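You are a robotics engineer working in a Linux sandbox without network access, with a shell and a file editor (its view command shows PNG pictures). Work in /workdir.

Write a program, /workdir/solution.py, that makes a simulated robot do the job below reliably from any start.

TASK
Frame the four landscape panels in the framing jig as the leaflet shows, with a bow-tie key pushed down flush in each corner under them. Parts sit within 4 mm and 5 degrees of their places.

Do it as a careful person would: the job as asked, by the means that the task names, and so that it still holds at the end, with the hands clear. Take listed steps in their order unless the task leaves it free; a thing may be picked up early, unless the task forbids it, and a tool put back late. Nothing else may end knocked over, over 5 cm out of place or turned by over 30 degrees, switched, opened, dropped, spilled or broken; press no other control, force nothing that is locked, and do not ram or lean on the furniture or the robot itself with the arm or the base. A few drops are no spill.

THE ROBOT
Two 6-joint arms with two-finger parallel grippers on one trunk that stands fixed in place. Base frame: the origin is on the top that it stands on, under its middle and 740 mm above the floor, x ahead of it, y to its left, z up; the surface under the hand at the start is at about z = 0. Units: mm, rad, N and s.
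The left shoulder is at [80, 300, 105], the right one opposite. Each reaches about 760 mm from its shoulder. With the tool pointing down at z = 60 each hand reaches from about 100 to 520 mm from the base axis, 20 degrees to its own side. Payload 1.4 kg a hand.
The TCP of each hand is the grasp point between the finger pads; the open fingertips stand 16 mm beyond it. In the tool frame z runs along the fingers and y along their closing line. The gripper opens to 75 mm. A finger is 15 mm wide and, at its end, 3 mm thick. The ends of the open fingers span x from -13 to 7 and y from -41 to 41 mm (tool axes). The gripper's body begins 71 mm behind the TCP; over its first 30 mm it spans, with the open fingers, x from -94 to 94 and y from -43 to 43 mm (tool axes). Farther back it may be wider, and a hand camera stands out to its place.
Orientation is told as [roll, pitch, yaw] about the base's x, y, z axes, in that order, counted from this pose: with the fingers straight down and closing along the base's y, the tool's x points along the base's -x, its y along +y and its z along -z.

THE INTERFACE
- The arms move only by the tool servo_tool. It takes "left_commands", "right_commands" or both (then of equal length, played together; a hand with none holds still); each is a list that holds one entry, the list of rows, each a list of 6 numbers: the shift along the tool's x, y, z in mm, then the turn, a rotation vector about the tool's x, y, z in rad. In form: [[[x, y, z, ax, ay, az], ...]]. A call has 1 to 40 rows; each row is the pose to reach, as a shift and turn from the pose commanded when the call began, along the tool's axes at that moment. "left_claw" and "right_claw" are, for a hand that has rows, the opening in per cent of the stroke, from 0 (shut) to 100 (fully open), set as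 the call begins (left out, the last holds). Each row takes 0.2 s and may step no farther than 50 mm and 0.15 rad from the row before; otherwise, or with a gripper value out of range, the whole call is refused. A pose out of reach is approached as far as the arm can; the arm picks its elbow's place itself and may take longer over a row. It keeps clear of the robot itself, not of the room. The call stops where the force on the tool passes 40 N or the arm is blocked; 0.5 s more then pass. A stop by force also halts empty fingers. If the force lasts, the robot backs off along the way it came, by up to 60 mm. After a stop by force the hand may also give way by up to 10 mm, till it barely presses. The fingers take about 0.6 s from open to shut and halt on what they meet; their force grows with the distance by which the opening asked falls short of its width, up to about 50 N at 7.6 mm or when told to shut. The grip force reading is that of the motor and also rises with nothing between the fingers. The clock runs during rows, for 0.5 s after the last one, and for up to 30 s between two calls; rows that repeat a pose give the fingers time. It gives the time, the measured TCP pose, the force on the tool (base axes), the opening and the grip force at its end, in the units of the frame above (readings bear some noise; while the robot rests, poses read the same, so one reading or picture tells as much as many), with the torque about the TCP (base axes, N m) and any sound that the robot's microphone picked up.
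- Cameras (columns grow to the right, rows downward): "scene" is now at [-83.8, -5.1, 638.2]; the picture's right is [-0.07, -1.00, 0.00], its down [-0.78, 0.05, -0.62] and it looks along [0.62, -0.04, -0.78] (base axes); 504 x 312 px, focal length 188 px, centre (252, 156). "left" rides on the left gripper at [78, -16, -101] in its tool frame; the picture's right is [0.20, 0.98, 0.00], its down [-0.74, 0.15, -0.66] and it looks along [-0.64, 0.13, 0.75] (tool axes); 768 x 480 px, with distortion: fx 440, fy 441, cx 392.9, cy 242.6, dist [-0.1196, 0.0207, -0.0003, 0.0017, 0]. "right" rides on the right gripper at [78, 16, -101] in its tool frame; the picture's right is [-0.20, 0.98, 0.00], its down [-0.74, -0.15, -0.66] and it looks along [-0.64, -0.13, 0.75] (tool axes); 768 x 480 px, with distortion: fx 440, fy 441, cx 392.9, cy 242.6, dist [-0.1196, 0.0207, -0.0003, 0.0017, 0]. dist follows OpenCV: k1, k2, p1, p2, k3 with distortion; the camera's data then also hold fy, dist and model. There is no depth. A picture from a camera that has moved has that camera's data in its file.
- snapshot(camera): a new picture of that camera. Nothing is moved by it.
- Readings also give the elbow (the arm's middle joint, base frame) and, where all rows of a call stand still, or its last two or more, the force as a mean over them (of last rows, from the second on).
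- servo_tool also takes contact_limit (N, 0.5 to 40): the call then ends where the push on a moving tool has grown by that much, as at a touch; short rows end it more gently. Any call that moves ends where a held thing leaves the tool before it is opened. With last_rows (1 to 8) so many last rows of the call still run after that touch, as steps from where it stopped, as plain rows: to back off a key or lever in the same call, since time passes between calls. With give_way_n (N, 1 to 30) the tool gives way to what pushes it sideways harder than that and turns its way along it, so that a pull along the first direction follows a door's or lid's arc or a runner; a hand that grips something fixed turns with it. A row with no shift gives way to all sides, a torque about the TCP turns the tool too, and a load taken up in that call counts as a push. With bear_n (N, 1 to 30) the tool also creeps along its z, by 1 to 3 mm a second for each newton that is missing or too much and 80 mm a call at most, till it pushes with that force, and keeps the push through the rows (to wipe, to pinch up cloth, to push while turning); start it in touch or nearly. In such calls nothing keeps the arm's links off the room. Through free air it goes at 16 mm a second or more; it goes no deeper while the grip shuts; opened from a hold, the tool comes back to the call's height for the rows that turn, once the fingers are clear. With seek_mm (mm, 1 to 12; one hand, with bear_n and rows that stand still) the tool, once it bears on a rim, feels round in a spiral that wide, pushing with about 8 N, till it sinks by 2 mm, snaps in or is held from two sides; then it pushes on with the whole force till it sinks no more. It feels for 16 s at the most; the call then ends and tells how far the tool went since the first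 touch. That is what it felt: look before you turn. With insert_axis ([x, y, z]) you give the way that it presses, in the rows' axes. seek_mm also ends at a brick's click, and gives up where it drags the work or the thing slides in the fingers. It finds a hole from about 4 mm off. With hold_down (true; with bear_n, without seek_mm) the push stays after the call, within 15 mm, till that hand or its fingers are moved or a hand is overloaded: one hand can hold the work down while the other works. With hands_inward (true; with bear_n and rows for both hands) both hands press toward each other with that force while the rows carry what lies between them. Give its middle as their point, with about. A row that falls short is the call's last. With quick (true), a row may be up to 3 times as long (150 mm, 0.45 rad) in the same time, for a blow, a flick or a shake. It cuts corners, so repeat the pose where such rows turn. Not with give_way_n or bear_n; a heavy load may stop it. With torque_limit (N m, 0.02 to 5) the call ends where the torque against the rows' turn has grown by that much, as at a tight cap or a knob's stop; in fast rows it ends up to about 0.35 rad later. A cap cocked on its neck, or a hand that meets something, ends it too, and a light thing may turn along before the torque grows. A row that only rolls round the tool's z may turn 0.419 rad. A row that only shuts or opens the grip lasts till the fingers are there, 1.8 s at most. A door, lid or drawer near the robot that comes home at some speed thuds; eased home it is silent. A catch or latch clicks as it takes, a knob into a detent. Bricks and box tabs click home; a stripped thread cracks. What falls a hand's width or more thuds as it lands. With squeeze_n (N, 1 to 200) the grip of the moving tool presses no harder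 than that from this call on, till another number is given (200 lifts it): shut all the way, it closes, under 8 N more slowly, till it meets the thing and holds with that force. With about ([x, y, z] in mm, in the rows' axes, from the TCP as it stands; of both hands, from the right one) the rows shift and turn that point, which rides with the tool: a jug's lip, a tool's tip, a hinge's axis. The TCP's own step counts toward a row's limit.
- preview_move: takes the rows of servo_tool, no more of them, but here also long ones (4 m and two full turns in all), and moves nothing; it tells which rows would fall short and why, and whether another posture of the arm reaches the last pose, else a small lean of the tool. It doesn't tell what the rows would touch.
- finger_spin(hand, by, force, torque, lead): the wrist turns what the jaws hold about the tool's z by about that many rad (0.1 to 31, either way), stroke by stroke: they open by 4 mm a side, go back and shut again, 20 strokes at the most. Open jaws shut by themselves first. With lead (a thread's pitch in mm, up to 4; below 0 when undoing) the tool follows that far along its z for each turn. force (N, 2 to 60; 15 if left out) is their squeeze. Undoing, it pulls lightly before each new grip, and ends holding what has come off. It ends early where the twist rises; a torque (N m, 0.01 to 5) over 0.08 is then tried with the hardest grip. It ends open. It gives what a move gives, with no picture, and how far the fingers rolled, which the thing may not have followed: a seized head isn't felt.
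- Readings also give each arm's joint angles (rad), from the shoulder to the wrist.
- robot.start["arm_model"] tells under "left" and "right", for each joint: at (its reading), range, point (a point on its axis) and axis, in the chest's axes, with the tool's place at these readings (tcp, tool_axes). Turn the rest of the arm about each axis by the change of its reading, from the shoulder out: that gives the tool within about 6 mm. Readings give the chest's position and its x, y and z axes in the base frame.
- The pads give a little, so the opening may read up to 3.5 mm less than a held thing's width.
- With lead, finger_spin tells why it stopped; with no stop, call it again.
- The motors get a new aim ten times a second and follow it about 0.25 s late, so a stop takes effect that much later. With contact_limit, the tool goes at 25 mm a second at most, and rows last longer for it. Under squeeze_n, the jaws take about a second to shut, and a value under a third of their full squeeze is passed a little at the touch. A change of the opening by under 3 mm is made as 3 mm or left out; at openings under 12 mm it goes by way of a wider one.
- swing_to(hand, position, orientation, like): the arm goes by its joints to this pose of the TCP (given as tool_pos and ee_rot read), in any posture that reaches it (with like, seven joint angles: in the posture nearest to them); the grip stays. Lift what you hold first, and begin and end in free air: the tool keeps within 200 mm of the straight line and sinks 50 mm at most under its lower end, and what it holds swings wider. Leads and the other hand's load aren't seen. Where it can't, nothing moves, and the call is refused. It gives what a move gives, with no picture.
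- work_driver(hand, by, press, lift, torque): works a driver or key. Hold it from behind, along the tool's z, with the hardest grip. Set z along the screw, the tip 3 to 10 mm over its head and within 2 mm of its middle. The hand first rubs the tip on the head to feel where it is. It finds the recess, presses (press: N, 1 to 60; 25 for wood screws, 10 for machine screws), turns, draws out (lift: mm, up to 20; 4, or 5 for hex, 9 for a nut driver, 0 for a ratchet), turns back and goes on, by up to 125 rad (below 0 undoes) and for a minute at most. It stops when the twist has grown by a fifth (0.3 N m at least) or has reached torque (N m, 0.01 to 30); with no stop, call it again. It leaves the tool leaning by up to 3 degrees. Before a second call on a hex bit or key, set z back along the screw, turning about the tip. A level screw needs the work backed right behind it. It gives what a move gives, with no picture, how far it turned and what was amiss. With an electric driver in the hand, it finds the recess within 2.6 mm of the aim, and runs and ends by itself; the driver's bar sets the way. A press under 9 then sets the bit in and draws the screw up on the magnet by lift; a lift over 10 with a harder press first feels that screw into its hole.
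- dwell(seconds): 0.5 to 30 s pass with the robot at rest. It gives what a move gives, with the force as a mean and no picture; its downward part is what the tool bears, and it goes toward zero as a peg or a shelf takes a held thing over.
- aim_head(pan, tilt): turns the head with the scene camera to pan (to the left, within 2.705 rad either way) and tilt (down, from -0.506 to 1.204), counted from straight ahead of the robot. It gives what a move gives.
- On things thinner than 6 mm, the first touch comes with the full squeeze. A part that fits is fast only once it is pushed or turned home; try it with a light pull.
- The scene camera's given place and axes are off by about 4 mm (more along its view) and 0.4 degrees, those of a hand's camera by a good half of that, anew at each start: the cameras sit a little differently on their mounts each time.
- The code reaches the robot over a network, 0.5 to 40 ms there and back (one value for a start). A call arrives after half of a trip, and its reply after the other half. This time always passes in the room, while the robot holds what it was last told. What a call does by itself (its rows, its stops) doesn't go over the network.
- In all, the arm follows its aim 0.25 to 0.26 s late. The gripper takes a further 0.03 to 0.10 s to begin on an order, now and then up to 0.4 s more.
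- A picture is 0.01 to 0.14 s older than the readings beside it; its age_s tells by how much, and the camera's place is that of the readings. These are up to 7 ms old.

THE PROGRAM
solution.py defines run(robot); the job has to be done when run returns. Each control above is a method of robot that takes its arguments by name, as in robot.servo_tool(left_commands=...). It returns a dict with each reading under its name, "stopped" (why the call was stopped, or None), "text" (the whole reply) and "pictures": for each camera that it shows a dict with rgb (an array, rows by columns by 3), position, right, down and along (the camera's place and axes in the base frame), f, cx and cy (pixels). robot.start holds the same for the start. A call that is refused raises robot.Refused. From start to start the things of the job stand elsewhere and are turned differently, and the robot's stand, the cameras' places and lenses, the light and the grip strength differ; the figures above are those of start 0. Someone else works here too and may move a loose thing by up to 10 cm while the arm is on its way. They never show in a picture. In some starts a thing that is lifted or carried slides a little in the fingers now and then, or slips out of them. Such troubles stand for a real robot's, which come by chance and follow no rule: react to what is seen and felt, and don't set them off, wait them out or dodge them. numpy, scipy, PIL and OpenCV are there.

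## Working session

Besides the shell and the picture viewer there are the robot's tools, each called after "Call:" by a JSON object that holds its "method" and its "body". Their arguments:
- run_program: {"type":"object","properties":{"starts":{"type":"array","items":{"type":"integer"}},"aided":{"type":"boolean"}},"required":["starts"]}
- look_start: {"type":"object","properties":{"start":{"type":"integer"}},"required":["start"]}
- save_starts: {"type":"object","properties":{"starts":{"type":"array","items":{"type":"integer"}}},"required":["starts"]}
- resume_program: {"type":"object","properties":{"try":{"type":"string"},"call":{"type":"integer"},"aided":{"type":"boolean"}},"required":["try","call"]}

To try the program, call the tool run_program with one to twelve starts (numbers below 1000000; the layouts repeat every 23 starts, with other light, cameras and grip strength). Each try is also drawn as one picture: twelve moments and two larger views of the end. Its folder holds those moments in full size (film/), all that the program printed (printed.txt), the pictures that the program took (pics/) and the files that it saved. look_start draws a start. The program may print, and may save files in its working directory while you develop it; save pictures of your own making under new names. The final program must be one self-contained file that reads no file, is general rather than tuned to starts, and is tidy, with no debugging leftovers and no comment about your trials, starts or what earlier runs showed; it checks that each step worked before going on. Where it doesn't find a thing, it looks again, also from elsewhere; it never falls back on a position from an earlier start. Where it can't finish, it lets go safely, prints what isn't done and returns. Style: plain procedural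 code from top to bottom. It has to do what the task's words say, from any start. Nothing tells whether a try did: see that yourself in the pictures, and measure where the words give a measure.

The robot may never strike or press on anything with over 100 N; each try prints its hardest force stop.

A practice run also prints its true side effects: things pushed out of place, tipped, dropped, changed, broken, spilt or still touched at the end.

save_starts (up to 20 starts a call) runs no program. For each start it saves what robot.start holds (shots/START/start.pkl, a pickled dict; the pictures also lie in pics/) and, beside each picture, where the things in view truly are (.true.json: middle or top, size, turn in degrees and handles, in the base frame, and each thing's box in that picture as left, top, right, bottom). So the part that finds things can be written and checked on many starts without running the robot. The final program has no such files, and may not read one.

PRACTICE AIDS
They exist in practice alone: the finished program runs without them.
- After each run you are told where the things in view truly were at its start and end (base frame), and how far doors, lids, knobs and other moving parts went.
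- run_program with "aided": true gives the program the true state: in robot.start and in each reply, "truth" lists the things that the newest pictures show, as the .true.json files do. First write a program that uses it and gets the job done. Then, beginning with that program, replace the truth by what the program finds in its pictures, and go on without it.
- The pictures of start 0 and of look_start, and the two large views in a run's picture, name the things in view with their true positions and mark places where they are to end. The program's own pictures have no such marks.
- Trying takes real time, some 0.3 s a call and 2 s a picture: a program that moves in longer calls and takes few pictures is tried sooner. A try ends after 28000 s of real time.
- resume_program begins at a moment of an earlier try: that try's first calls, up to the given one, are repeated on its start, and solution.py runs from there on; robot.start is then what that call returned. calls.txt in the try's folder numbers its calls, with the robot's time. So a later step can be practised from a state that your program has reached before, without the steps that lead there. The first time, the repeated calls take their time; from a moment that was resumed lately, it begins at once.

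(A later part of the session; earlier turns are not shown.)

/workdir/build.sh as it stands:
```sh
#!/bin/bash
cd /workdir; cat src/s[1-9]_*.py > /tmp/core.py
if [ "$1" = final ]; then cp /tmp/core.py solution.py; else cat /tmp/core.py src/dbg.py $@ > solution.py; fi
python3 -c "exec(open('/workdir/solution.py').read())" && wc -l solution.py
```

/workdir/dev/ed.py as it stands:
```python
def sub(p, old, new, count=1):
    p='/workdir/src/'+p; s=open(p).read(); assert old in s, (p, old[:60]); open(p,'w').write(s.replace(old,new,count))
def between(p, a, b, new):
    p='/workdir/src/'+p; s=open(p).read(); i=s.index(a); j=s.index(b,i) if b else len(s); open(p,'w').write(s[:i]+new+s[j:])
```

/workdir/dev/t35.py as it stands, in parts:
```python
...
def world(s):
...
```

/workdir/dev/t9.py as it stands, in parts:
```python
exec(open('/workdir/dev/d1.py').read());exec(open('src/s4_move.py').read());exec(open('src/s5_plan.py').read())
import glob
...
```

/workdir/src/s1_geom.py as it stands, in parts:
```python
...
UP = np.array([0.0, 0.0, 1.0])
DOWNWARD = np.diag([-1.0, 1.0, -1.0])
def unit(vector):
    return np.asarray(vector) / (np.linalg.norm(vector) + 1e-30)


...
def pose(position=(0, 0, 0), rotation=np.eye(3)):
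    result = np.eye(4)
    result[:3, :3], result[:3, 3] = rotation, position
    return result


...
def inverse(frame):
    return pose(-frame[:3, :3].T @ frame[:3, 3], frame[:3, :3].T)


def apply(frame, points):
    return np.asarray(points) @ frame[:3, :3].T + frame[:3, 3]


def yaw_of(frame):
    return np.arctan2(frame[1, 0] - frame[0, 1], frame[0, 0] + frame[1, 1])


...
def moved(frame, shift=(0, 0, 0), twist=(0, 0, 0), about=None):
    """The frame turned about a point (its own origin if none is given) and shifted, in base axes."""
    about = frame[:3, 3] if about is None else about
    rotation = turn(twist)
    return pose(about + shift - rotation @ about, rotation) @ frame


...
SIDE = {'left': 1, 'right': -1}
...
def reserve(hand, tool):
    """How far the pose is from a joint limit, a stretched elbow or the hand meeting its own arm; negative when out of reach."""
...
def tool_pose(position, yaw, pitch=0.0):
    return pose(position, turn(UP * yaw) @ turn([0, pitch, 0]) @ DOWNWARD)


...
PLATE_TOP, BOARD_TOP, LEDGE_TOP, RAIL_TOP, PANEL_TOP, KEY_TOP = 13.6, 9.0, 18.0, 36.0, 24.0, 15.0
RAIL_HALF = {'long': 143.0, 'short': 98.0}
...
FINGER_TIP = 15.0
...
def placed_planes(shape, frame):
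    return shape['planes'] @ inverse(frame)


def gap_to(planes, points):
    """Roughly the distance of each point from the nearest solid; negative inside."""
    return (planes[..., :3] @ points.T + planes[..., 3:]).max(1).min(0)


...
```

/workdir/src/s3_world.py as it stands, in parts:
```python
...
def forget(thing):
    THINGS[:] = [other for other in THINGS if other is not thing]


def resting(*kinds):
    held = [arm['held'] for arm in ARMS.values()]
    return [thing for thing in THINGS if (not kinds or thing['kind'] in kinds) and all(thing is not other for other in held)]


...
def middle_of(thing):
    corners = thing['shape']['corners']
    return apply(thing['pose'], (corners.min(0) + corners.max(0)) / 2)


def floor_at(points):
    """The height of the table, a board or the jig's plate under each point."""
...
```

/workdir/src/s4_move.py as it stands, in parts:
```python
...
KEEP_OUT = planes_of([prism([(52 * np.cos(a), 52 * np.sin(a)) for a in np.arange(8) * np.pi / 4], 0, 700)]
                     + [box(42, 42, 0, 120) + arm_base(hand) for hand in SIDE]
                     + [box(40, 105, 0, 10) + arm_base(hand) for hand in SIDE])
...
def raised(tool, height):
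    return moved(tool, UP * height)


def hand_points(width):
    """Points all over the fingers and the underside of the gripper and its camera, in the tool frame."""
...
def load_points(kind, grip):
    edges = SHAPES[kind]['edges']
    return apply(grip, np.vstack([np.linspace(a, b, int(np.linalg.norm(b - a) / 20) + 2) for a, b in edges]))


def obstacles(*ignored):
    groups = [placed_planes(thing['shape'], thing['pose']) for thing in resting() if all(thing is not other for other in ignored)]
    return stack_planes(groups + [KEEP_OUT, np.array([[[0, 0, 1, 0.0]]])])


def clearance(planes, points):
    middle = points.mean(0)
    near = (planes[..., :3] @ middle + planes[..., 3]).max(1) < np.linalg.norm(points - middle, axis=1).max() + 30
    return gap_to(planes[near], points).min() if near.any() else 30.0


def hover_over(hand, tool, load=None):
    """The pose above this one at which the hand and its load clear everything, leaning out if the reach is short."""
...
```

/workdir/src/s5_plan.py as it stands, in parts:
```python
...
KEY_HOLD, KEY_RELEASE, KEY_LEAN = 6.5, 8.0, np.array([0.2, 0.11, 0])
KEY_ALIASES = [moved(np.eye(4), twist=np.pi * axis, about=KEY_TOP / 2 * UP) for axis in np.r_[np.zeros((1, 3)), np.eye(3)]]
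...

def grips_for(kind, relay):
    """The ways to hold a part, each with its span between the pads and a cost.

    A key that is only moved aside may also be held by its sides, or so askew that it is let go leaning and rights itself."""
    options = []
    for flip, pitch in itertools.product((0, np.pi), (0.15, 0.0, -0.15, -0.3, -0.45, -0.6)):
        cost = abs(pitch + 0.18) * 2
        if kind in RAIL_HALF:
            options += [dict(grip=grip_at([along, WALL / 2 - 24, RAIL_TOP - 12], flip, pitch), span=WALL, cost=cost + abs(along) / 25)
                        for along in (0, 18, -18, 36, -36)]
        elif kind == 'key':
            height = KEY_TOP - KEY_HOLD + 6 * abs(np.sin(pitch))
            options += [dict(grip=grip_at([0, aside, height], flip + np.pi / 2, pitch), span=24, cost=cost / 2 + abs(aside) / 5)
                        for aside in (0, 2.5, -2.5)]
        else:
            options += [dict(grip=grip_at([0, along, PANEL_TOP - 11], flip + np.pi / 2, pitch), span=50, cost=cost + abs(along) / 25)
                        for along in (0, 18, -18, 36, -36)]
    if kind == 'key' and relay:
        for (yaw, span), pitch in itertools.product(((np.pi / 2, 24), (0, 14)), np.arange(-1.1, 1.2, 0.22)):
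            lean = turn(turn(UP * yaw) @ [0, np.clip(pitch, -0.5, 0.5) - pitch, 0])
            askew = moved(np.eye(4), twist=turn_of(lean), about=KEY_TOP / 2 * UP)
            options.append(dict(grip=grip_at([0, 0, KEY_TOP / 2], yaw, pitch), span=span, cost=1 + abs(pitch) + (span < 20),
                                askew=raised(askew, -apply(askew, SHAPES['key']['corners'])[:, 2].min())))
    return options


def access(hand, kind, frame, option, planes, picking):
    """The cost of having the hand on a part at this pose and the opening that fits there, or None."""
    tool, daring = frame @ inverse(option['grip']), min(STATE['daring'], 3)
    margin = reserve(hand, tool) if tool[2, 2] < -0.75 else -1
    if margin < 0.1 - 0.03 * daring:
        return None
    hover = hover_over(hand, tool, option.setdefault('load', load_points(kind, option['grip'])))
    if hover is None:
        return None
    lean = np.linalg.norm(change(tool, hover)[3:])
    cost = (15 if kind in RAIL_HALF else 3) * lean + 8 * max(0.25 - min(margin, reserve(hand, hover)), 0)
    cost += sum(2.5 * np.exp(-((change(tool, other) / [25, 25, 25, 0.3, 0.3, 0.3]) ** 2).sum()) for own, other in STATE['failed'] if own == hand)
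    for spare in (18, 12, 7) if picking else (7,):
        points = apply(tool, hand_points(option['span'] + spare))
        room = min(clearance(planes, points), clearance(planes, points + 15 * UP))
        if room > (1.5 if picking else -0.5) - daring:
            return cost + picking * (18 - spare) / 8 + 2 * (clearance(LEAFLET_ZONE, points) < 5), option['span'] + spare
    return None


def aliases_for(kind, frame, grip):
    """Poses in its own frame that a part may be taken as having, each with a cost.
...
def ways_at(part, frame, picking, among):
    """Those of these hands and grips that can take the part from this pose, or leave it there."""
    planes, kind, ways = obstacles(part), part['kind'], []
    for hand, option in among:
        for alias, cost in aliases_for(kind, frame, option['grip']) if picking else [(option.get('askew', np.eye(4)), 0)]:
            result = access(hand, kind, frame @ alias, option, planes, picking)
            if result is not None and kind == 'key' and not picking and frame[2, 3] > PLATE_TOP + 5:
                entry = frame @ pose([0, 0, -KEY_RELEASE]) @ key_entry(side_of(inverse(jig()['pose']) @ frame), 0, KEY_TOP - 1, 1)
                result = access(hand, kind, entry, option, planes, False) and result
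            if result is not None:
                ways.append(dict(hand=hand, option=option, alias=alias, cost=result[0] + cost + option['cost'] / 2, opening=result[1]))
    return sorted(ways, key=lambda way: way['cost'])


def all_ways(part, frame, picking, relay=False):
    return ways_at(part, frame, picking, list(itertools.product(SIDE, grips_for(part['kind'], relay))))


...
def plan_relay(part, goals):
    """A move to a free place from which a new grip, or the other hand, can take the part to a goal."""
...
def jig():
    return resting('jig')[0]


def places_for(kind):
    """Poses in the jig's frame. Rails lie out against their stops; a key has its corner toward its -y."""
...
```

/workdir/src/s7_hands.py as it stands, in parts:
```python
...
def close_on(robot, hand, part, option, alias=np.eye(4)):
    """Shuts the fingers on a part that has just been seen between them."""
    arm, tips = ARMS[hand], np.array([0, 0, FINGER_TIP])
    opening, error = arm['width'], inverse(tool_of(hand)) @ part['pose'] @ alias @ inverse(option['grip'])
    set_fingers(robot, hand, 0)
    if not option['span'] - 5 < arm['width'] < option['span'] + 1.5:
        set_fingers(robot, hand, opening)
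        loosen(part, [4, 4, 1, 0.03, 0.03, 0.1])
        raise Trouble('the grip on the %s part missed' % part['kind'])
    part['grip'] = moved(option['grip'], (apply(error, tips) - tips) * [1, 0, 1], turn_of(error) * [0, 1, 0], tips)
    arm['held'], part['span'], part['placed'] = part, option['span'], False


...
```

```bash
cd /workdir; cat src/s3_world.py
```

```text
# ---------------------------------------------------------------- what is known about the arms and the parts

ARMS, THINGS, STATE = {}, [], {}
ARM_DOUBT = np.array([0.015, 0.02, 0.02, 0.025, 0.025, 0.06, 3, 3, 2])
PLAY = np.array([1.2, 1.2, 1.0, 0.005, 0.005, 0.004])
DRIFT = np.array([1, 1, 0.1, 0.001, 0.001, 0.008])
KEY_SIZE_DOUBT = 0.025
WORK_AREA = (20, 530, -720, 520)


class Trouble(Exception):
    """A step did not go as planned."""


def camera_mount(hand):
    side = SIDE[hand]
    axes = [[0.2028 * side, -0.7385, -0.6430], [0.9792, 0.1530 * side, 0.1332 * side], [0, -0.6566, 0.7542]]
    return pose([78.3, -16 * side, -100.3], Rotation.from_matrix(axes).as_matrix())


def read_pose(reply, hand):
    return pose(reply[hand + '_tool_pos'], Rotation.from_euler('xyz', reply[hand + '_ee_rot']).as_matrix() @ DOWNWARD)


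def note_reading(reply):
    for hand, arm in ARMS.items():
        if hand + '_tool_pos' in reply:
            joints = joints_for(hand, read_pose(reply, hand))
            arm['joints'] = np.delete(reply[hand + '_joint angles'], 2) if joints is None else joints
            arm['width'], arm['squeeze'] = reply[hand + '_grip_width'], reply[hand + '_finger_force']


def begin(robot):
    """Each arm has nine errors to be learnt: six joint offsets and a shift of its base."""
    THINGS.clear()
    STATE.update(covariance=np.diag(np.r_[ARM_DOUBT, ARM_DOUBT] ** 2), white={}, failed=[], daring=0, surveyed=False)
    for i, hand in enumerate(SIDE):
        ARMS[hand] = dict(slot=np.arange(9) + 9 * i, errors=np.zeros(9), local=np.eye(4), mount=camera_mount(hand),
                          command=read_pose(robot.start, hand), lag=np.zeros(6), held=None, parked=False, adrift=False)
    note_reading(robot.start)


def tool_of(hand):
    """Where the tool truly is: the reading, the learnt errors and what the last picture showed beyond them."""
    arm = ARMS[hand]
    return arm['local'] @ moved(forward(hand, arm['joints'] + arm['errors'][:6]), arm['errors'][6:])


def motor_joints(hand, tool):
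    """The readings at which the tool is truly at this pose."""
    arm = ARMS[hand]
    joints = joints_for(hand, moved(inverse(arm['local']) @ tool, -arm['errors'][6:]))
    if joints is None:
        raise Trouble('a pose is out of reach')
    return joints - arm['errors'][:6]


def add_thing(kind, frame, doubt):
    size = len(STATE['covariance'])
    STATE['covariance'] = np.pad(STATE['covariance'], (0, 6))
    THINGS.append(dict(kind=kind, shape=SHAPES[kind], slot=np.arange(6) + size, placed=False))
    put(THINGS[-1], frame, doubt)
    return THINGS[-1]


def put(thing, frame, doubt):
    """Believes the thing to be at this pose, this surely, whatever was believed before."""
    slot, covariance = thing['slot'], STATE['covariance']
    covariance[slot], covariance[:, slot] = 0, 0
    covariance[slot, slot] = np.square(doubt)
    thing['pose'] = frame


def loosen(thing, doubt):
    STATE['covariance'][thing['slot'], thing['slot']] += np.square(doubt)


def forget(thing):
    THINGS[:] = [other for other in THINGS if other is not thing]


def resting(*kinds):
    held = [arm['held'] for arm in ARMS.values()]
    return [thing for thing in THINGS if (not kinds or thing['kind'] in kinds) and all(thing is not other for other in held)]


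def solids_of(thing):
    return [apply(thing['pose'], solid) for solid in thing['shape']['solids']]


def middle_of(thing):
    corners = thing['shape']['corners']
    return apply(thing['pose'], (corners.min(0) + corners.max(0)) / 2)


def floor_at(points):
    """The height of the table, a board or the jig's plate under each point."""
    heights = np.zeros(len(points))
    for thing in resting(*SUPPORTS):
        top = thing['shape']['solids'][0].max(0)
        heights[(abs(apply(inverse(thing['pose']), points)[:, :2]) < top[:2]).all(1)] = top[2]
    return heights


def robot_solids(own=None):
    """Rough blocks around the post and the arms; of a camera's own arm only the base."""
    def link(a, b, radius):
        ball = radius * scatter(box(1, 1, -1, 1), 40)
        ball *= radius / np.linalg.norm(ball, axis=1, keepdims=True)
        return [np.r_[ball + a + (b - a) * i / 4, ball + a + (b - a) * (i + 1) / 4] for i in range(4)]
    solids = link(np.array([0.0, 0, 10]), np.array([-10.0, 0, 60]), 60) + link(np.array([-10.0, 0, 60]), np.array([-110.0, 0, 330]), 42)
    for hand, arm in ARMS.items():
        tool, points, _ = chain(hand, arm['joints'])
        solids += [box(46, 110, 0, 12) + arm_base(hand)] + link(points[0], points[1], 54)
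        if hand != own:
            neck = apply(tool, [0, 0, -90])
            solids += link(points[1], points[2], 36) + link(points[2], points[3], 48) + link(points[3], points[4], 45)
            solids += link(points[4], neck, 45) + link(apply(tool, [-70, 0, -90]), apply(tool, [85, 0, -105]), 45)
            solids += [apply(tool, solid) for solid in finger_solids(arm['width'])]
    return solids


def white_for(camera, picture):
    """The camera's colour cast is taken once, from a picture that shows much of the table."""
    return STATE['white'].setdefault(camera, white_of(picture['rgb']))


def scene_view(picture):
    view = make_view(picture, given_pose(picture), white_of(picture['rgb']))
    cover(view, robot_solids(), 1)
    return view


def calibrate_mount(robot, hand):
    """Finds where the camera sits on the hand from the outline of the open fingers."""
    picture = robot.snapshot(camera=hand)['pictures'][hand]
    solids = finger_solids(ARMS[hand]['width'])
    edges = [(piece[i], piece[i + 4]) for piece in solids[:2] + solids[3:5] for i in (1, 3)]
    edges += [(piece[0], piece[i]) for piece in solids[::3] for i in (1, 3)]
    fingers = dict(shape=dict(planes=planes_of(solids), edges=np.array(edges)), pose=np.eye(4))
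    view = make_view(picture, camera_mount(hand), white_for(hand, picture))
    view['open'][385:] = False
    dark = STATE['white'][hand].mean() * 0.42
    outline = dict(view, image=view['image'].max(2, keepdims=True).clip(dark, 1.4 * dark))
    doubt = np.diag(np.r_[4, 4, 4, 0.004, 0.004, 0.004, np.zeros(6)] ** 2)
    fit_edges(outline, [fingers], [camera_mount(hand), np.eye(4)], doubt, reaches=(30, 22, 15, 10, 6, 4))
    view['pose'] = outline['pose']
    fit_edges(view, [fingers], [camera_mount(hand), np.eye(4)], doubt, reaches=(4, 3, 2, 2))
    ARMS[hand]['mount'] = view['pose']
    return fingers['agreement'] > 0.6


def hand_view(robot, hand):
    """A new picture with the robot masked out. A held part is measured in the hand, then masked too."""
    arm = ARMS[hand]
    picture = robot.snapshot(camera=hand)['pictures'][hand]
    view = make_view(picture, arm['mount'], white_for(hand, picture))
    view['open'][400:] = False
    cover(view, finger_solids(arm['width']), 3)
    if arm['held'] is not None:
        measure_grip(view, arm['held'])
        cover(view, [apply(arm['held']['grip'], solid) for solid in arm['held']['shape']['solids']], 3)
    view['pose'] = tool_of(hand) @ arm['mount']
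    cover(view, robot_solids(hand), 3)
    return view


def measure_grip(view, thing):
    """Updates the pose of a held part in the tool frame. It can only slide and swing between the pads.

    A key is too small for the picture to tell its distance or its swing."""
    give, best = np.diag(np.r_[np.zeros(6), 1.0, 0.5, 1.0, 0.02, 0.04, 0.015] ** 2), None
    if thing['kind'] == 'key':
        ray = unit((thing['grip'][:3, 3] - view['pose'][:3, 3]) * [1, 0, 1])
        give[6:9, 6:9] -= np.outer(ray, ray)
        give[9:, 9:] /= 100
    for slide, sink in ((0, 0), (3, 0), (-3, 0), (0, 3), (-3, 4), (3, 4)):
        trial = dict(thing, pose=moved(thing['grip'], [slide, 0, sink]))
        fit_edges(dict(view), [trial], [view['pose'], thing['grip']], give)
        if best is None or trial['support'] > 1.15 * best['support']:
            best = trial
        if best['agreement'] > 0.7:
            break
    thing['agreement'] = best['agreement']
    if best['agreement'] > 0.35:
        thing['grip'] = best['pose']


def match_of(view, thing):
    match, share = colour_match(view, thing['shape'], thing['pose'], np.zeros((1, 3)), screens_for(thing, resting()))
    return match[0], share[0]


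def anchored(thing):
    """The jig, once it is known, and what is seated in it do not go anywhere."""
    return thing['placed'] or thing['kind'] == 'jig' and STATE['surveyed']


def update(view, hand, wanted=()):
    """Fits the camera and all things in sight to one picture and folds the result into the beliefs."""
    arm, things = ARMS[hand], resting()
    tool, points, axes = chain(hand, arm['joints'] + arm['errors'][:6])
    expected = moved(tool, arm['errors'][6:]) @ arm['mount']
    for thing in things:
        thing['seen'] = False
        loosen(thing, DRIFT * (0.03 if thing['kind'] == 'jig' else 0.12 if thing['placed'] else 0.4))
    before = {id(thing): thing['pose'] for thing in things}
    camera_rows = np.zeros((6, len(STATE['covariance'])))
    camera_rows[:, arm['slot']] = np.c_[np.c_[np.cross(axes, expected[:3, 3] - points), axes].T, np.eye(6, 3)]
    sighted = [thing for thing in things if match_of(view, thing)[1] > 0.12
               and (np.linalg.norm(middle_of(thing) - view['pose'][:3, 3]) < 420 or thing['kind'] in SUPPORTS)]
    for attempt in range(5):
        if not sighted:
            return
        rows = np.vstack([camera_rows] + [np.eye(camera_rows.shape[1])[thing['slot']] for thing in sighted])
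        prior = rows @ STATE['covariance'] @ rows.T
        prior[:6, :6] += np.diag(PLAY ** 2)
        for i, thing in enumerate(sighted):
            blur = KEY_SIZE_DOUBT * (thing['pose'][:3, 3] - expected[:3, 3]) * (thing['kind'] == 'key')
            prior[6 * i + 6:6 * i + 9, 6 * i + 6:6 * i + 9] += np.outer(blur, blur)
        if attempt == 0:
            for i, thing in enumerate(sighted):
                line_up(view, thing, prior[np.ix_(*[np.r_[:6, 6 * i + 6:6 * i + 12]] * 2)], any(thing is other for other in wanted))
        priors = [expected] + [before[id(thing)] for thing in sighted]
        posterior = fit_edges(view, sighted, priors, prior, things)
        slips = [slip_of(view, thing, things, 9 if thing['kind'] == 'key' else 24)
                 if attempt < 2 and thing['weakest'] < 0.8 and not anchored(thing) else np.zeros(3) for thing in sighted]
        for thing, slip in zip(sighted, slips):
            thing['pose'] = moved(thing['pose'], slip)
            loosen(thing, np.r_[slip, 0, 0, np.linalg.norm(slip) / 300] * (0.3 if thing['kind'] == 'jig' else 1))
        if np.any(slips):
            continue
        poor = [thing for thing in sighted if thing['agreement'] < 0.55 or thing['weakest'] < (0.3 if anchored(thing) else 0.55)
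                or match_of(view, thing)[0] < 0.12]
        if not poor:
            break
        for thing in sighted if attempt == 4 else poor:
            thing['pose'] = before[id(thing)]
        sighted = [thing for thing in sighted if all(thing is not other for other in poor)]
    else:
        return
    frames = [view['pose']] + [thing['pose'] for thing in sighted]
    gain = STATE['covariance'] @ rows.T @ np.linalg.inv(prior + 1e-10 * np.eye(len(prior)))
    step = gain @ np.concatenate([change(a, b) for a, b in zip(priors, frames)])
    STATE['covariance'] -= gain @ (prior - posterior) @ gain.T
    for thing in things:
        thing['pose'] = moved(before[id(thing)], step[thing['slot'][:3]], step[thing['slot'][3:]])
    for other in ARMS.values():
        other['errors'] += step[other['slot']]
    for thing in sighted:
        thing['seen'] = True
    arm['local'] = np.eye(4)
    arm['local'] = view['pose'] @ inverse(tool_of(hand) @ arm['mount'])


def line_up(view, thing, covariance, wanted):
    """Shifts a thing onto its colours in the picture, unless its place there is known well enough already."""
    lever = thing['pose'][:3, 3] - view['pose'][:3, 3]
    relative = np.c_[-np.eye(6), np.eye(6)]
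    relative[:3, 3:6] = np.cross(np.eye(3), lever)
    doubt = np.sqrt(np.diag(relative @ covariance @ relative.T))
    if wanted and not anchored(thing) or doubt[:2].max() > 3:
        span, swing = np.clip(2.5 * doubt[:2].max(), 6, 24), np.clip(2.5 * doubt[5], 0.03, 0.4)
        thing['pose'] = scan(view, thing['shape'], thing['pose'], span, swing, screens_for(thing, resting()))[0]


def look(robot, hand, *wanted):
    view = hand_view(robot, hand)
    update(view, hand, wanted)
    return view
```

```bash
cd /workdir; cat > dev/t36.py <<'EOF'
exec(open('/workdir/dev/t35.py').read().split("if __name__")[0])
for s,xy in ((0,(167,295)),(13,(159,301)),(19,(140,270)),(10,(143,296)),(11,(178,-365)),(15,(90,10))):
    world(s)
    for k in resting(*RAIL_HALF): forget(k)
    key=min(resting('key'),key=lambda k:np.linalg.norm(k['pose'][:2,3]-xy))
    print('layout',s,key['pose'][:3,3].round(), 'yaw %.0f'%np.degrees(yaw_of(key['pose'])),'tilt',key['tilt'], [ (b['pose'][:2,3].round().tolist(), round(np.degrees(yaw_of(b['pose'])))) for b in resting('board')])
    planes=obstacles(key)
    res=[]
    for hand in SIDE:
      for yaw in np.arange(0,2*np.pi,np.pi/16):
        for pitch in np.arange(-0.7,0.71,0.1):
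            c=middle_of(key)
            tool=tool_pose(c,yaw,pitch)@pose([0,0,-FINGER_TIP+2])
            r=reserve(hand,tool)
            if r>0.0:
                yk=tool[:3,1]@key['pose'][:3,:3]
                pts=apply(tool,hand_points(34))
                res.append((r,hand[0],np.degrees(yaw),pitch,clearance(planes,pts),yk,hover_over(hand,tool) is not None))
    res.sort(key=lambda e:-e[0])
    print(len(res))
    for r in res[:14]: print('  r%.2f %s yaw%.0f p%.1f clr%.1f'%r[:5],r[5].round(2),r[6])
EOF
python3 dev/t36.py
```

```text
layout 0 [167. 295.   8.] yaw -174 tilt 44 [([323.0, 192.0], -92), ([309.0, -504.0], -92)]
87
  r0.31 r yaw79 p-0.7 clr-1.6 [ 0.68 -0.26  0.69] True
  r0.30 r yaw90 p-0.7 clr-1.6 [ 0.72 -0.07  0.69] True
  r0.29 r yaw68 p-0.7 clr-1.6 [ 0.62 -0.44  0.65] True
  r0.26 r yaw101 p-0.7 clr-1.6 [0.73 0.13 0.68] True
  r0.25 r yaw56 p-0.7 clr-5.9 [ 0.53 -0.61  0.59] True
  r0.24 l yaw45 p0.7 clr-7.7 [ 0.43 -0.75  0.51] True
  r0.24 l yaw45 p0.6 clr-3.8 [ 0.43 -0.75  0.51] True
  r0.23 l yaw34 p0.7 clr-7.7 [ 0.3  -0.86  0.41] True
  r0.23 l yaw56 p0.7 clr-7.7 [ 0.53 -0.61  0.59] True
  r0.21 l yaw34 p0.6 clr-3.8 [ 0.3  -0.86  0.41] True
  r0.21 l yaw45 p0.5 clr-0.6 [ 0.43 -0.75  0.51] True
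  r0.21 l yaw56 p0.6 clr-3.8 [ 0.53 -0.61  0.59] True
  r0.20 l yaw22 p0.7 clr-7.7 [ 0.17 -0.94  0.29] True
  r0.19 r yaw112 p-0.7 clr-1.6 [0.71 0.32 0.63] True
layout 13 [159. 301.   7.] yaw 136 tilt 38 [([315.0, 230.0], -90), ([292.0, -436.0], -92)]
50
  r0.29 r yaw79 p-0.7 clr-1.6 [0.69 0.4  0.6 ] True
  r0.28 r yaw90 p-0.7 clr-1.6 [0.57 0.55 0.62] True
  r0.27 r yaw68 p-0.7 clr-8.5 [0.79 0.23 0.57] True
  r0.24 r yaw101 p-0.7 clr-1.6 [0.42 0.68 0.6 ] True
  r0.22 r yaw56 p-0.7 clr-13.9 [0.86 0.06 0.51] True
  r0.18 l yaw34 p0.7 clr-4.2 [ 0.89 -0.29  0.34] True
  r0.18 l yaw45 p0.7 clr-1.3 [ 0.89 -0.12  0.44] True
  r0.18 l yaw45 p0.6 clr-1.0 [ 0.89 -0.12  0.44] True
  r0.17 r yaw112 p-0.7 clr-4.2 [0.26 0.78 0.57] True
  r0.16 l yaw56 p0.7 clr-1.3 [0.86 0.06 0.51] True
  r0.16 l yaw56 p0.6 clr-1.0 [0.86 0.06 0.51] True
  r0.15 l yaw45 p0.5 clr-0.6 [ 0.89 -0.12  0.44] True
  r0.15 l yaw22 p0.7 clr-6.5 [ 0.86 -0.46  0.24] True
  r0.15 l yaw34 p0.6 clr-1.1 [ 0.89 -0.29  0.34] True
layout 19 [140. 270.  -0.] yaw -9 tilt 0 [([315.0, 180.0], -90), ([315.0, -480.0], -90)]
58
  r0.43 r yaw79 p-0.7 clr-6.3 [-1.    0.04  0.  ] True
  r0.43 r yaw90 p-0.7 clr-2.6 [-0.99 -0.16  0.  ] True
  r0.41 r yaw68 p-0.7 clr-5.9 [-0.97  0.23  0.  ] True
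  r0.40 r yaw101 p-0.7 clr-1.8 [-0.94 -0.35  0.  ] True
  r0.38 r yaw56 p-0.7 clr-11.8 [-0.91  0.42  0.  ] True
  r0.35 r yaw112 p-0.7 clr-2.0 [-0.85 -0.52  0.  ] True
  r0.33 r yaw79 p-0.6 clr-4.3 [-1.    0.04  0.  ] True
  r0.32 r yaw90 p-0.6 clr-5.0 [-0.99 -0.16  0.  ] True
  r0.31 r yaw45 p-0.7 clr-14.3 [-0.81  0.59  0.  ] True
  r0.31 r yaw68 p-0.6 clr-8.0 [-0.97  0.23  0.  ] True
  r0.30 r yaw101 p-0.6 clr-2.7 [-0.94 -0.35  0.  ] True
  r0.28 r yaw124 p-0.7 clr-11.6 [-0.73 -0.68  0.  ] True
  r0.27 r yaw56 p-0.6 clr-9.4 [-0.91  0.42  0.  ] True
  r0.25 r yaw112 p-0.6 clr-2.1 [-0.85 -0.52  0.  ] True
layout 10 [143. 296.  -0.] yaw -158 tilt 0 [([315.0, 230.0], -90), ([315.0, -430.0], -90)]
37
  r0.33 r yaw79 p-0.7 clr-7.4 [ 0.84 -0.55  0.  ] True
  r0.32 r yaw90 p-0.7 clr-3.3 [ 0.93 -0.37  0.  ] True
  r0.31 r yaw68 p-0.7 clr-13.9 [ 0.71 -0.7   0.  ] True
  r0.29 r yaw101 p-0.7 clr-3.7 [ 0.98 -0.19  0.  ] True
  r0.26 r yaw56 p-0.7 clr-20.9 [ 0.56 -0.83  0.  ] True
  r0.23 r yaw112 p-0.7 clr-3.7 [1.   0.01 0.  ] True
  r0.19 r yaw79 p-0.6 clr-7.4 [ 0.84 -0.55  0.  ] True
  r0.18 r yaw90 p-0.6 clr-3.3 [ 0.93 -0.37  0.  ] True
  r0.17 r yaw45 p-0.7 clr-27.7 [ 0.39 -0.92  0.  ] True
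  r0.16 r yaw68 p-0.6 clr-13.8 [ 0.71 -0.7   0.  ] True
  r0.14 r yaw101 p-0.6 clr-4.0 [ 0.98 -0.19  0.  ] True
  r0.12 l yaw34 p0.7 clr-10.2 [ 0.2  -0.98  0.  ] False
  r0.11 r yaw124 p-0.7 clr-3.0 [0.98 0.2  0.  ] True
  r0.10 l yaw22 p0.7 clr-10.2 [ 0.01 -1.    0.  ] False
layout 11 [ 178. -365.    8.] yaw 58 tilt 0 [([302.0, 212.0], -88), ([312.0, -431.0], -93)]
277
  r0.41 r yaw281 p0.4 clr-5.1 [ 0.69 -0.73  0.  ] True
  r0.40 r yaw270 p0.5 clr-8.4 [ 0.53 -0.85  0.  ] True
  r0.38 r yaw259 p0.6 clr-11.1 [ 0.35 -0.94  0.  ] True
  r0.37 r yaw281 p0.5 clr-8.4 [ 0.69 -0.73  0.  ] True
  r0.37 r yaw281 p0.3 clr-4.1 [ 0.69 -0.73  0.  ] True
  r0.37 r yaw292 p0.4 clr-6.4 [ 0.81 -0.58  0.  ] True
  r0.37 r yaw270 p0.4 clr-4.6 [ 0.53 -0.85  0.  ] True
  r0.36 r yaw259 p0.7 clr-11.4 [ 0.35 -0.94  0.  ] True
  r0.36 r yaw270 p0.6 clr-11.3 [ 0.53 -0.85  0.  ] True
  r0.35 r yaw292 p0.3 clr-5.1 [ 0.81 -0.58  0.  ] True
  r0.35 r yaw259 p0.5 clr-8.4 [ 0.35 -0.94  0.  ] True
  r0.35 r yaw292 p0.5 clr-8.4 [ 0.81 -0.58  0.  ] True
  r0.34 r yaw247 p0.7 clr-11.4 [ 0.17 -0.99  0.  ] True
  r0.33 r yaw292 p0.2 clr-2.2 [ 0.81 -0.58  0.  ] True
layout 15 [90. 10. -0.] yaw 71 tilt 0 [([315.0, 180.0], -90), ([301.0, -484.0], -92)]
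619
  r0.87 r yaw124 p-0.4 clr-10.4 [-0.8   0.61  0.  ] True
  r0.86 r yaw45 p-0.4 clr-34.2 [0.44 0.9  0.  ] True
  r0.86 l yaw315 p-0.3 clr-20.8 [ 0.9  -0.44  0.  ] True
  r0.86 l yaw236 p-0.3 clr-22.5 [-0.25 -0.97  0.  ] True
  r0.86 l yaw304 p-0.3 clr-11.6 [ 0.8  -0.61  0.  ] True
  r0.85 r yaw34 p-0.5 clr-41.3 [0.61 0.8  0.  ] True
  r0.85 r yaw135 p-0.5 clr-16.9 [-0.9   0.44  0.  ] True
  r0.85 r yaw135 p-0.4 clr-21.4 [-0.9   0.44  0.  ] True
  r0.85 r yaw34 p-0.4 clr-38.6 [0.61 0.8  0.  ] True
  r0.84 r yaw56 p-0.4 clr-21.2 [0.25 0.97 0.  ] True
  r0.84 l yaw292 p-0.3 clr-4.1 [ 0.66 -0.75  0.  ] True
  r0.84 r yaw79 p-0.3 clr-6.1 [-0.13  0.99  0.  ] True
  r0.84 r yaw112 p-0.4 clr-4.1 [-0.66  0.75  0.  ] True
  r0.84 r yaw146 p-0.5 clr-18.5 [-0.97  0.25  0.  ] True
```

```bash
cd /workdir; cat > /tmp/e4.py <<'EOF'
exec(open('/workdir/dev/ed.py').read())
between('s5_plan.py', 'def grips_for(kind, relay):', '    options = []', '''def grips_for(kind):
    """The ways to hold a part squarely, each with its span between the pads and a cost."""
''')
between('s5_plan.py', "    if kind == 'key' and relay:", 'def access(', '''    return options


def grips_across(key):
    """Grips at any angle on a key that is only to be moved aside. It is let go as level as can be and rights itself."""
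    options, corners = [], key['shape']['corners']
    for yaw, pitch in itertools.product(np.arange(32) * np.pi / 16, (-0.7, -0.6, -0.45, -0.2, 0, 0.2, 0.4, 0.55)):
        tool = tool_pose(middle_of(key), yaw, pitch) @ pose([0, 0, 3 - FINGER_TIP])
        if max(reserve(hand, tool) for hand in SIDE) < 0:
            continue
        grip = inverse(tool) @ key['pose']
        flip = KEY_ALIASES[int(grip[2, 2] > 0)]
        along = (grip @ flip)[2, :3]
        lean = max(np.arccos(-along[2]) - 0.45, 0)
        askew = moved(flip, twist=unit(np.cross(along, -UP)) * lean, about=KEY_TOP / 2 * UP)
        span = np.ptp(apply(grip, corners)[:, 1])
        lowest = apply(askew, np.r_[corners, apply(inverse(grip), hand_points(span + 9))])[:, 2].min()
        skew = np.arccos(min(abs(grip[1, :3]).max(), 1))
        options.append(dict(grip=grip, span=span, cost=1 + abs(pitch) + 4 * skew + 3 * (span < 20) + 12 * lean ** 2, askew=raised(askew, -lowest)))
    return options


''')
sub('s5_plan.py', '''        for alias, cost in aliases_for(kind, frame, option['grip']) if picking else [(option.get('askew', np.eye(4)), 0)]:
''', '''        square = picking and 'askew' not in option
        for alias, cost in aliases_for(kind, frame, option['grip']) if square else [(np.eye(4) if picking else option.get('askew', np.eye(4)), 0)]:
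''')
sub('s5_plan.py', '''    return ways_at(part, frame, picking, list(itertools.product(SIDE, grips_for(part['kind'], relay))))''',
'''    options = grips_for(part['kind']) + (grips_across(part) if relay and part['kind'] == 'key' else [])
    return ways_at(part, frame, picking, list(itertools.product(SIDE, options)))''')
sub('s7_hands.py', "if not option['span'] - 5 < arm['width'] < option['span'] + 1.5:", "if not (5 if 'askew' in option else option['span'] - 5) < arm['width'] < option['span'] + 2:")
EOF
cat dev/ed.py; python3 /tmp/e4.py && ./build.sh && (python3 dev/t35.py 0 13 19 & python3 dev/t35.py 10 11 15; wait)
```

```text
def sub(p, old, new, count=1):
    p='/workdir/src/'+p; s=open(p).read(); assert old in s, (p, old[:60]); open(p,'w').write(s.replace(old,new,count))
def between(p, a, b, new):
    p='/workdir/src/'+p; s=open(p).read(); i=s.index(a); j=s.index(b,i) if b else len(s); open(p,'w').write(s[:i]+new+s[j:])
2054 solution.py
0 3s sh(426,-547,t0)R c3.3 r0.28 | ke(167,295,t44)L>(110,0) c18.9 r0.07 D1 | or(246,-591,t0)R c2.2 r0.43
10 3s sh(481,278,t11)L c2.7 r0.19 | ke(143,296,t0)R c2.3 r0.05 D3 | bl(350,260,t0)L>(110,0) c3.1 r0.58
11 2s sh(428,-478,t0)R c2.3 r0.21 | ke(178,-365,t0)R c3.4 r0.05 D2 | or(216,-424,t0)R c3.4 r0.46
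13 6s ke(285,-587,t90)R>(135,0) c15.5 r0.64 | ke(159,301,t38)L>(135,0) c11.9 r0.11 D3 | bl(350,260,t0)L>(110,0) c3.1 r0.58
15 7s sh(418,-527,t0)R c2.2 r0.11 | ke(90,10,t0)R>(135,0) c5.0 r0.64 D1 | bl(350,210,t0)R c2.1 r0.13
19 5s sh(433,-520,t0)R c2.3 r0.11 | ke(140,270,t0)R>(110,0) c10.3 r0.16 D3 | bl(350,210,t0)R c2.1 r0.13
```

```bash
cd /workdir; cat > dev/t36.py <<'EOF'
exec(open('/workdir/dev/t35.py').read().split("if __name__")[0])
for s,xy in ((0,(167,295)),(13,(159,301)),(19,(140,270)),(10,(143,296)),(11,(178,-365)),(13,(285,-587))):
    world(s)
    for k in resting(*RAIL_HALF): forget(k)
    key=min(resting('key'),key=lambda k:np.linalg.norm(k['pose'][:2,3]-xy))
    print('layout',s,key['pose'][:3,3].round(), 'yaw %.0f'%np.degrees(yaw_of(key['pose'])),'tilt',key['tilt'])
    res=[]
    for o in grips_across(key):
        tool=key['pose']@inverse(o['grip'])
        for hand in SIDE:
            r=reserve(hand,tool)
            if r>0.02:
                pts=apply(tool,hand_points(o['span']+7))
                gs=[(gap_to(placed_planes(t['shape'],t['pose']),pts),t['kind']) for t in resting() if t is not key]+[(gap_to(KEEP_OUT,pts),'keep'),(pts[:,2],'table')]
                g,k=min(gs,key=lambda e:e[0].min())
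                res.append((o['cost']-min(g.min(),1.5)+8*max(.25-r,0),'%s r%.2f yaw%.0f z%.2f span%.1f c%.1f clr%.1f %s'%(hand[0],r,np.degrees(yaw_of(tool[:3,:3]@DOWNWARD)),tool[2,2],o['span'],o['cost'],g.min(),k),hand_points(o['span']+7)[g.argmin()].round()))
    for r in sorted(res,key=lambda e:e[0])[:6]: print('   ',*r[1:])
EOF
python3 dev/t36.py
```

```text
layout 0 [167. 295.   8.] yaw -174 tilt 44
    l r0.03 yaw23 z-0.98 span21.0 c5.6 clr-0.1 board [ -6. -14.  15.]
    l r0.09 yaw34 z-0.98 span24.8 c6.2 clr-0.1 board [ -6. -16.  15.]
    l r0.07 yaw45 z-0.98 span27.7 c6.7 clr-0.1 board [ -6. -17.  15.]
    l r0.02 yaw-67 z-0.98 span30.3 c6.4 clr-0.1 board [-6. 19. 15.]
    r r0.29 yaw68 z-0.76 span30.1 c6.5 clr-2.4 board [  6. -19.  15.]
    l r0.04 yaw56 z-0.98 span29.5 c7.2 clr-0.1 board [ -6. -18.  15.]
layout 13 [159. 301.   7.] yaw 136 tilt 38
    l r0.03 yaw34 z-0.98 span30.2 c4.9 clr-1.7 keep [ 56.  43. -84.]
    l r0.11 yaw45 z-0.92 span29.2 c6.7 clr-1.0 board [ -6. -18.  15.]
    l r0.07 yaw56 z-0.92 span28.5 c6.4 clr-1.0 board [ -6. -18.  15.]
    r r0.29 yaw79 z-0.76 span30.6 c6.6 clr-2.4 board [  6. -19.  15.]
    r r0.13 yaw79 z-0.83 span30.6 c6.1 clr-2.1 board [  6. -22.  15.]
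    l r0.03 yaw68 z-0.92 span30.1 c6.3 clr-1.0 board [ -6. -22.  15.]
layout 19 [140. 270.  -0.] yaw -9 tilt 0
    l r0.03 yaw11 z-0.92 span21.0 c2.8 clr0.8 board [-16. -14.   2.]
    l r0.06 yaw22 z-0.92 span24.0 c3.6 clr-0.2 board [-13. -19.   6.]
    r r0.40 yaw101 z-0.76 span27.0 c3.9 clr-1.7 board [  6. -21.   9.]
    r r0.25 yaw112 z-0.83 span27.4 c4.1 clr-2.0 keep [-75.  43. -71.]
    r r0.42 yaw90 z-0.76 span25.6 c3.1 clr-3.4 key [ 94. -43. -84.]
    l r0.08 yaw11 z-0.85 span21.0 c3.1 clr-2.1 board [-16. -17.   2.]
layout 10 [143. 296.  -0.] yaw -158 tilt 0
    r r0.23 yaw112 z-0.76 span23.9 c2.5 clr-3.3 board [  6. -19.   9.]
    r r0.05 yaw112 z-0.83 span23.9 c1.9 clr-3.1 board [  6. -19.   9.]
    r r0.14 yaw101 z-0.83 span25.9 c2.6 clr-3.3 board [  6. -20.  12.]
    r r0.29 yaw101 z-0.76 span25.9 c3.2 clr-3.8 board [  6. -20.   9.]
    r r0.18 yaw90 z-0.83 span27.1 c3.4 clr-3.3 board [  6. -20.  12.]
    l r0.02 yaw45 z-0.92 span21.8 c3.0 clr-2.8 board [-10. -17.   9.]
layout 11 [ 178. -365.    8.] yaw 58 tilt 0
    r r0.19 yaw-101 z-1.00 span21.1 c2.4 clr3.9 orange [-24.  17.  -7.]
    r r0.21 yaw34 z-1.00 span22.2 c2.7 clr4.0 board [ 6. 15. 15.]
    r r0.23 yaw34 z-0.98 span22.2 c2.9 clr2.9 board [-6. 15. 15.]
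    r r0.21 yaw34 z-0.92 span22.2 c3.1 clr2.0 board [-6. 15. 15.]
    r r0.14 yaw-101 z-0.98 span21.1 c2.6 clr2.8 board [ 6. 14. 15.]
    r r0.22 yaw-90 z-1.00 span24.1 c3.2 clr3.5 orange [-24. -19.  -7.]
layout 13 [ 285. -587.    7.] yaw 7 tilt 90
    r r0.87 yaw-79 z-0.83 span24.8 c5.2 clr0.0 green [ 94.  43. -84.]
    r r0.84 yaw-90 z-0.83 span25.4 c5.4 clr0.0 green [ 94.  22. -84.]
    r r0.77 yaw-90 z-0.90 span25.4 c7.4 clr1.4 table [ 6. 16. 15.]
    r r0.80 yaw-101 z-0.83 span27.1 c6.6 clr0.0 green [ 94.   0. -84.]
    r r0.78 yaw-79 z-0.90 span24.8 c7.2 clr0.5 board [ 6. 20.  6.]
    r r0.74 yaw-101 z-0.90 span27.1 c8.5 clr1.4 table [ 6. 17. 15.]
```

```bash
cd /workdir; cat > /tmp/e5.py <<'EOF'
exec(open('/workdir/dev/ed.py').read())
between('s5_plan.py', "        tool = tool_pose(middle_of(key), yaw, pitch)", "        flip = KEY_ALIASES", '''        tool = tool_pose(middle_of(key), yaw, pitch) @ pose([0, 0, 3 - FINGER_TIP])
        span = np.ptp(apply(inverse(tool) @ key['pose'], corners)[:, 1])
        fingers = apply(tool, hand_points(span + 12))
        lift = max((floor_at(fingers) - fingers[:, 2]).max() + 2, 0)
        if lift > 7 or max(reserve(hand, tool) for hand in SIDE) < 0:
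            continue
        grip = inverse(raised(tool, lift)) @ key['pose']
''')
sub('s5_plan.py', "        span = np.ptp(apply(grip, corners)[:, 1])\n", "")
sub('s5_plan.py', "        options.append(dict(grip=grip, span=span, cost=1 + abs(pitch) + 4 * skew + 3 * (span < 20) + 12 * lean ** 2, askew=raised(askew, -lowest)))",
"        cost = 1 + abs(pitch) + 4 * skew + lift ** 2 / 12 + 12 * lean ** 2\n        options.append(dict(grip=grip, span=span, cost=cost, askew=raised(askew, -lowest)))")
EOF
python3 /tmp/e5.py && ./build.sh; cat > dev/t37.py <<'EOF'
exec(open('/workdir/dev/t35.py').read().split("if __name__")[0])
for s,xy in ((0,(167,295)),(13,(159,301)),(19,(140,270)),(10,(143,296)),(11,(178,-365)),(13,(285,-587))):
    world(s)
    for k in resting(*RAIL_HALF): forget(k)
    key=min(resting('key'),key=lambda k:np.linalg.norm(k['pose'][:2,3]-xy))
    print('layout',s,key['pose'][:3,3].round(), 'yaw %.0f'%np.degrees(yaw_of(key['pose'])),'tilt',key['tilt'])
    res=[]
    for o in grips_across(key):
        tool=key['pose']@inverse(o['grip'])
        for hand in SIDE:
            r=reserve(hand,tool)
            if r>0.05:
                pts=apply(tool,hand_points(o['span']+7))
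                gs=[(gap_to(placed_planes(t['shape'],t['pose']),pts),t['kind']) for t in resting() if t is not key]+[(gap_to(KEEP_OUT,pts),'keep'),(pts[:,2],'table')]
                g,k=min(gs,key=lambda e:e[0].min())
                hv=hover_over(hand,tool,load_points('key',o['grip']))
                res.append((o['cost']-min(g.min(),1.5)+8*max(.25-r,0),'%s r%.2f yaw%.0f z%.2f span%.1f c%.1f clr%.1f %s'%(hand[0],r,np.degrees(yaw_of(tool[:3,:3]@DOWNWARD)),tool[2,2],o['span'],o['cost'],g.min(),k),hand_points(o['span']+7)[g.argmin()].round(),'hover',None if hv is None else round(reserve(hand,hv),2), round(reserve(hand,raised(tool,65)),2)))
    for r in sorted(res,key=lambda e:e[0])[:4]: print('   ',*r[1:])
EOF
python3 dev/t37.py; (python3 dev/t35.py 0 13 19 & python3 dev/t35.py 10 11 15; wait)
```

```text
2057 solution.py
layout 0 [167. 295.   8.] yaw -174 tilt 44
    l r0.09 yaw34 z-0.98 span24.8 c6.5 clr2.0 board [ -6. -16.  15.] hover 0.11 0.12
    r r0.13 yaw68 z-0.83 span30.1 c7.5 clr2.0 board [  6. -19.  15.] hover 0.15 -1.0
    l r0.07 yaw45 z-0.98 span27.7 c7.1 clr2.0 board [ -6. -17.  15.] hover 0.09 0.1
    r r0.15 yaw79 z-0.83 span29.6 c8.2 clr2.0 board [  6. -18.  15.] hover 0.17 -1.0
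layout 13 [159. 301.   7.] yaw 136 tilt 38
    l r0.10 yaw45 z-0.92 span29.2 c7.4 clr2.0 board [ -6. -18.  15.] hover 0.06 0.04
    l r0.07 yaw56 z-0.92 span28.5 c7.2 clr2.0 board [ -6. -18.  15.] hover 0.05 0.04
    l r0.10 yaw34 z-0.92 span30.2 c7.9 clr2.0 board [ -6. -22.  15.] hover 0.06 0.06
    r r0.12 yaw79 z-0.83 span30.6 c7.4 clr0.6 keep [  6.  44. -55.] hover 0.13 -1.0
layout 19 [140. 270.  -0.] yaw -9 tilt 0
    l r0.11 yaw22 z-0.85 span24.0 c6.5 clr2.0 board [-13. -16.   6.] hover None -0.01
    l r0.08 yaw11 z-0.85 span21.0 c4.5 clr-0.3 yellow [-94. -43. -71.] hover None 0.01
    l r0.08 yaw34 z-0.85 span26.1 c8.5 clr2.0 board [-10. -20.   9.] hover None -0.02
    r r0.30 yaw68 z-0.83 span26.3 c6.5 clr-7.8 keep [-38.  43. -71.] hover 0.15 0.16
layout 10 [143. 296.  -0.] yaw -158 tilt 0
    l r0.08 yaw34 z-0.85 span18.2 c6.3 clr2.0 board [-10. -13.   9.] hover None -0.02
    r r0.16 yaw45 z-0.76 span21.8 c4.6 clr-27.2 keep [  0.  43. -71.] hover 0.18 -1.0
layout 11 [ 178. -365.    8.] yaw 58 tilt 0
    r r0.25 yaw56 z-0.92 span14.3 c1.5 clr2.0 board [-6. 11. 15.] hover 0.2 0.18
    r r0.20 yaw56 z-0.98 span14.3 c1.3 clr2.9 board [-6. 11. 15.] hover 0.23 0.21
    r r0.16 yaw56 z-1.00 span14.3 c1.1 clr4.0 board [ 6. 11. 15.] hover 0.24 0.22
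    r r0.26 yaw56 z-0.85 span14.3 c1.8 clr2.0 board [-6. 11. 15.] hover 0.17 0.15
layout 13 [ 285. -587.    7.] yaw 7 tilt 90
    r r0.86 yaw-79 z-0.83 span24.8 c5.8 clr2.0 board [ 6. 16.  6.] hover 0.77 0.77
    r r0.83 yaw-90 z-0.83 span25.4 c5.5 clr1.2 green [ 94.  22. -84.] hover 0.74 0.75
    r r0.80 yaw-101 z-0.83 span27.1 c6.7 clr1.2 green [ 94.   0. -84.] hover 0.7 0.71
    r r0.78 yaw-79 z-0.90 span24.8 c7.3 clr1.9 board [ 6. 20.  9.] hover 0.69 0.69
10 3s sh(481,278,t11)L c2.7 r0.19 | ke(143,296,t0)R c2.3 r0.05 D3 | bl(350,260,t0)L>(110,0) c3.1 r0.58
0 3s sh(426,-547,t0)R c3.3 r0.28 | ke(167,295,t44)R>(110,0) c12.5 r0.15 | or(246,-591,t0)R c2.2 r0.43
11 2s sh(428,-478,t0)R c2.3 r0.21 | ke(178,-365,t0)R c3.4 r0.05 D2 | or(216,-424,t0)R c3.4 r0.46
13 7s ke(285,-587,t90)R>(110,0) c11.3 r0.86 | ke(159,301,t38)R>(135,0) c13.5 r0.11 | bl(350,260,t0)L>(110,0) c3.1 r0.58
15 5s sh(418,-527,t0)R c2.2 r0.11 | ke(90,10,t0)R>(160,0) c6.5 r0.59 | bl(350,210,t0)R c2.1 r0.13
19 4s sh(433,-520,t0)R c2.3 r0.11 | NOWAY:[('key', [140.0, 270.0], 0)] | bl(350,210,t0)R c2.1 r0.13
```

```bash
cd /workdir; cat > /tmp/e6.py <<'EOF'
exec(open('/workdir/dev/ed.py').read())
between('s5_plan.py', "        tool = tool_pose(middle_of(key), yaw, pitch)", "        flip = KEY_ALIASES", '''        tool = tool_pose(middle_of(key) - 3 * UP, yaw, pitch) @ pose([6 * np.sin(pitch), 0, -FINGER_TIP])
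        span = np.ptp(apply(inverse(tool) @ key['pose'], corners)[:, 1])
        fingers = apply(tool, hand_points(span + 12))
        tool = raised(tool, max((floor_at(fingers) - fingers[:, 2]).max() + 1.6, 0))
        depth = apply(key['pose'], corners)[:, 2].max() - apply(tool, hand_points(span))[:, 2].min()
        if depth < 4 or max(reserve(hand, tool) for hand in SIDE) < 0:
            continue
        grip = inverse(tool) @ key['pose']
''')
sub('s5_plan.py', "lift ** 2 / 12", "max(9 - depth, 0)")
EOF
python3 /tmp/e6.py && ./build.sh; cat > dev/t38.py <<'EOF'
exec(open('/workdir/dev/t35.py').read().split("if __name__")[0])
for s,xy in ((19,(140,270)),(10,(143,296)),(11,(178,-365))):
    world(s)
    for k in resting(*RAIL_HALF): forget(k)
    key=min(resting('key'),key=lambda k:np.linalg.norm(k['pose'][:2,3]-xy))
    takes=all_ways(key,key['pose'],True,True)
    print(s,len(takes),[(w['hand'],round(w['cost'],1),w['opening']) for w in takes[:5]])
    goals=[raised(jig()['pose']@p,KEY_RELEASE) for p in places_for('key')]
    for g in goals:
        p=plan_relay(key,[g]); print(g[:2,3].round(), len(all_ways(key,g,False)), p and (p['cost'],p['goal'][:2,3]))
EOF
python3 dev/t38.py
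```

```text
2058 solution.py
19 1 [('right', np.float64(6.4), np.float64(33.6791929634399))]
[ 383. -263.] 15 (np.float64(13.312210702189008), array([110.,   0.]))
[ 247. -263.] 6 (np.float64(13.462210702189008), array([110.,   0.]))
[383. -37.] 9 (np.float64(13.402210702189008), array([110.,   0.]))
[247. -37.] 42 (np.float64(13.312210702189008), array([110.,   0.]))
10 0 []
[ 383. -213.] 15 None
[ 247. -213.] 6 None
[383.  13.] 9 None
[247.  13.] 42 None
11 56 [('right', np.float64(1.0), np.float64(32.319251909244684)), ('right', np.float64(1.2), np.float64(32.319251909244684)), ('right', np.float64(1.2), np.float64(36.59626993228943)), ('right', np.float64(1.3), np.float64(32.319251909244684)), ('right', np.float64(1.4), np.float64(36.59626993228943))]
[ 157. -182.] 0 None
[171. -47.] 36 (np.float64(4.730742226298553), array([185.,  25.]))
[ 381. -205.] 21 (np.float64(4.730742226298553), array([185.,  25.]))
[395. -70.] 12 (np.float64(4.730742226298553), array([185.,  25.]))
```

```bash
cd /workdir; sed -i 's/^for s,xy in .*/for s,xy in ((19,(140,270)),(10,(143,296))):/; s/\[:4\]: print/[:8]: print/' dev/t37.py; python3 dev/t37.py
```

```text
layout 19 [140. 270.  -0.] yaw -9 tilt 0
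    l r0.10 yaw22 z-0.85 span24.0 c5.2 clr1.6 board [-13. -19.   6.] hover None -0.02
    l r0.07 yaw11 z-0.85 span21.0 c3.1 clr-0.7 yellow [-94. -43. -71.] hover None 0.0
    l r0.07 yaw34 z-0.85 span26.1 c6.0 clr1.5 board [-10. -20.   9.] hover None -0.02
    r r0.14 yaw124 z-0.83 span26.7 c7.7 clr1.6 board [  6. -20.  12.] hover 0.15 -1.0
    r r0.40 yaw68 z-0.76 span26.3 c6.8 clr-6.6 keep [-38.  43. -71.] hover 0.29 0.3
    r r0.29 yaw68 z-0.83 span26.3 c6.5 clr-7.4 keep [-38.  43. -71.] hover 0.14 0.15
    r r0.26 yaw124 z-0.76 span26.7 c8.5 clr-5.5 yellow [ 94. -43. -84.] hover 0.09 0.1
    r r0.13 yaw135 z-0.76 span25.0 c5.0 clr-10.1 yellow [ 94. -43. -84.] hover 0.14 -1.0
layout 10 [143. 296.  -0.] yaw -158 tilt 0
    l r0.08 yaw34 z-0.85 span18.2 c5.0 clr1.6 board [-10. -16.   9.] hover None -0.03
    l r0.07 yaw45 z-0.85 span21.8 c7.0 clr1.6 board [ -8. -17.  12.] hover None -0.04
    r r0.24 yaw56 z-0.76 span24.6 c8.2 clr-19.0 keep [  6.  41. -55.] hover 0.06 0.08
    r r0.07 yaw56 z-0.83 span24.6 c7.9 clr-20.2 keep [  0.  43. -71.] hover 0.08 -1.0
    r r0.15 yaw45 z-0.76 span21.8 c4.1 clr-26.5 keep [  0.  43. -71.] hover 0.17 -1.0
```

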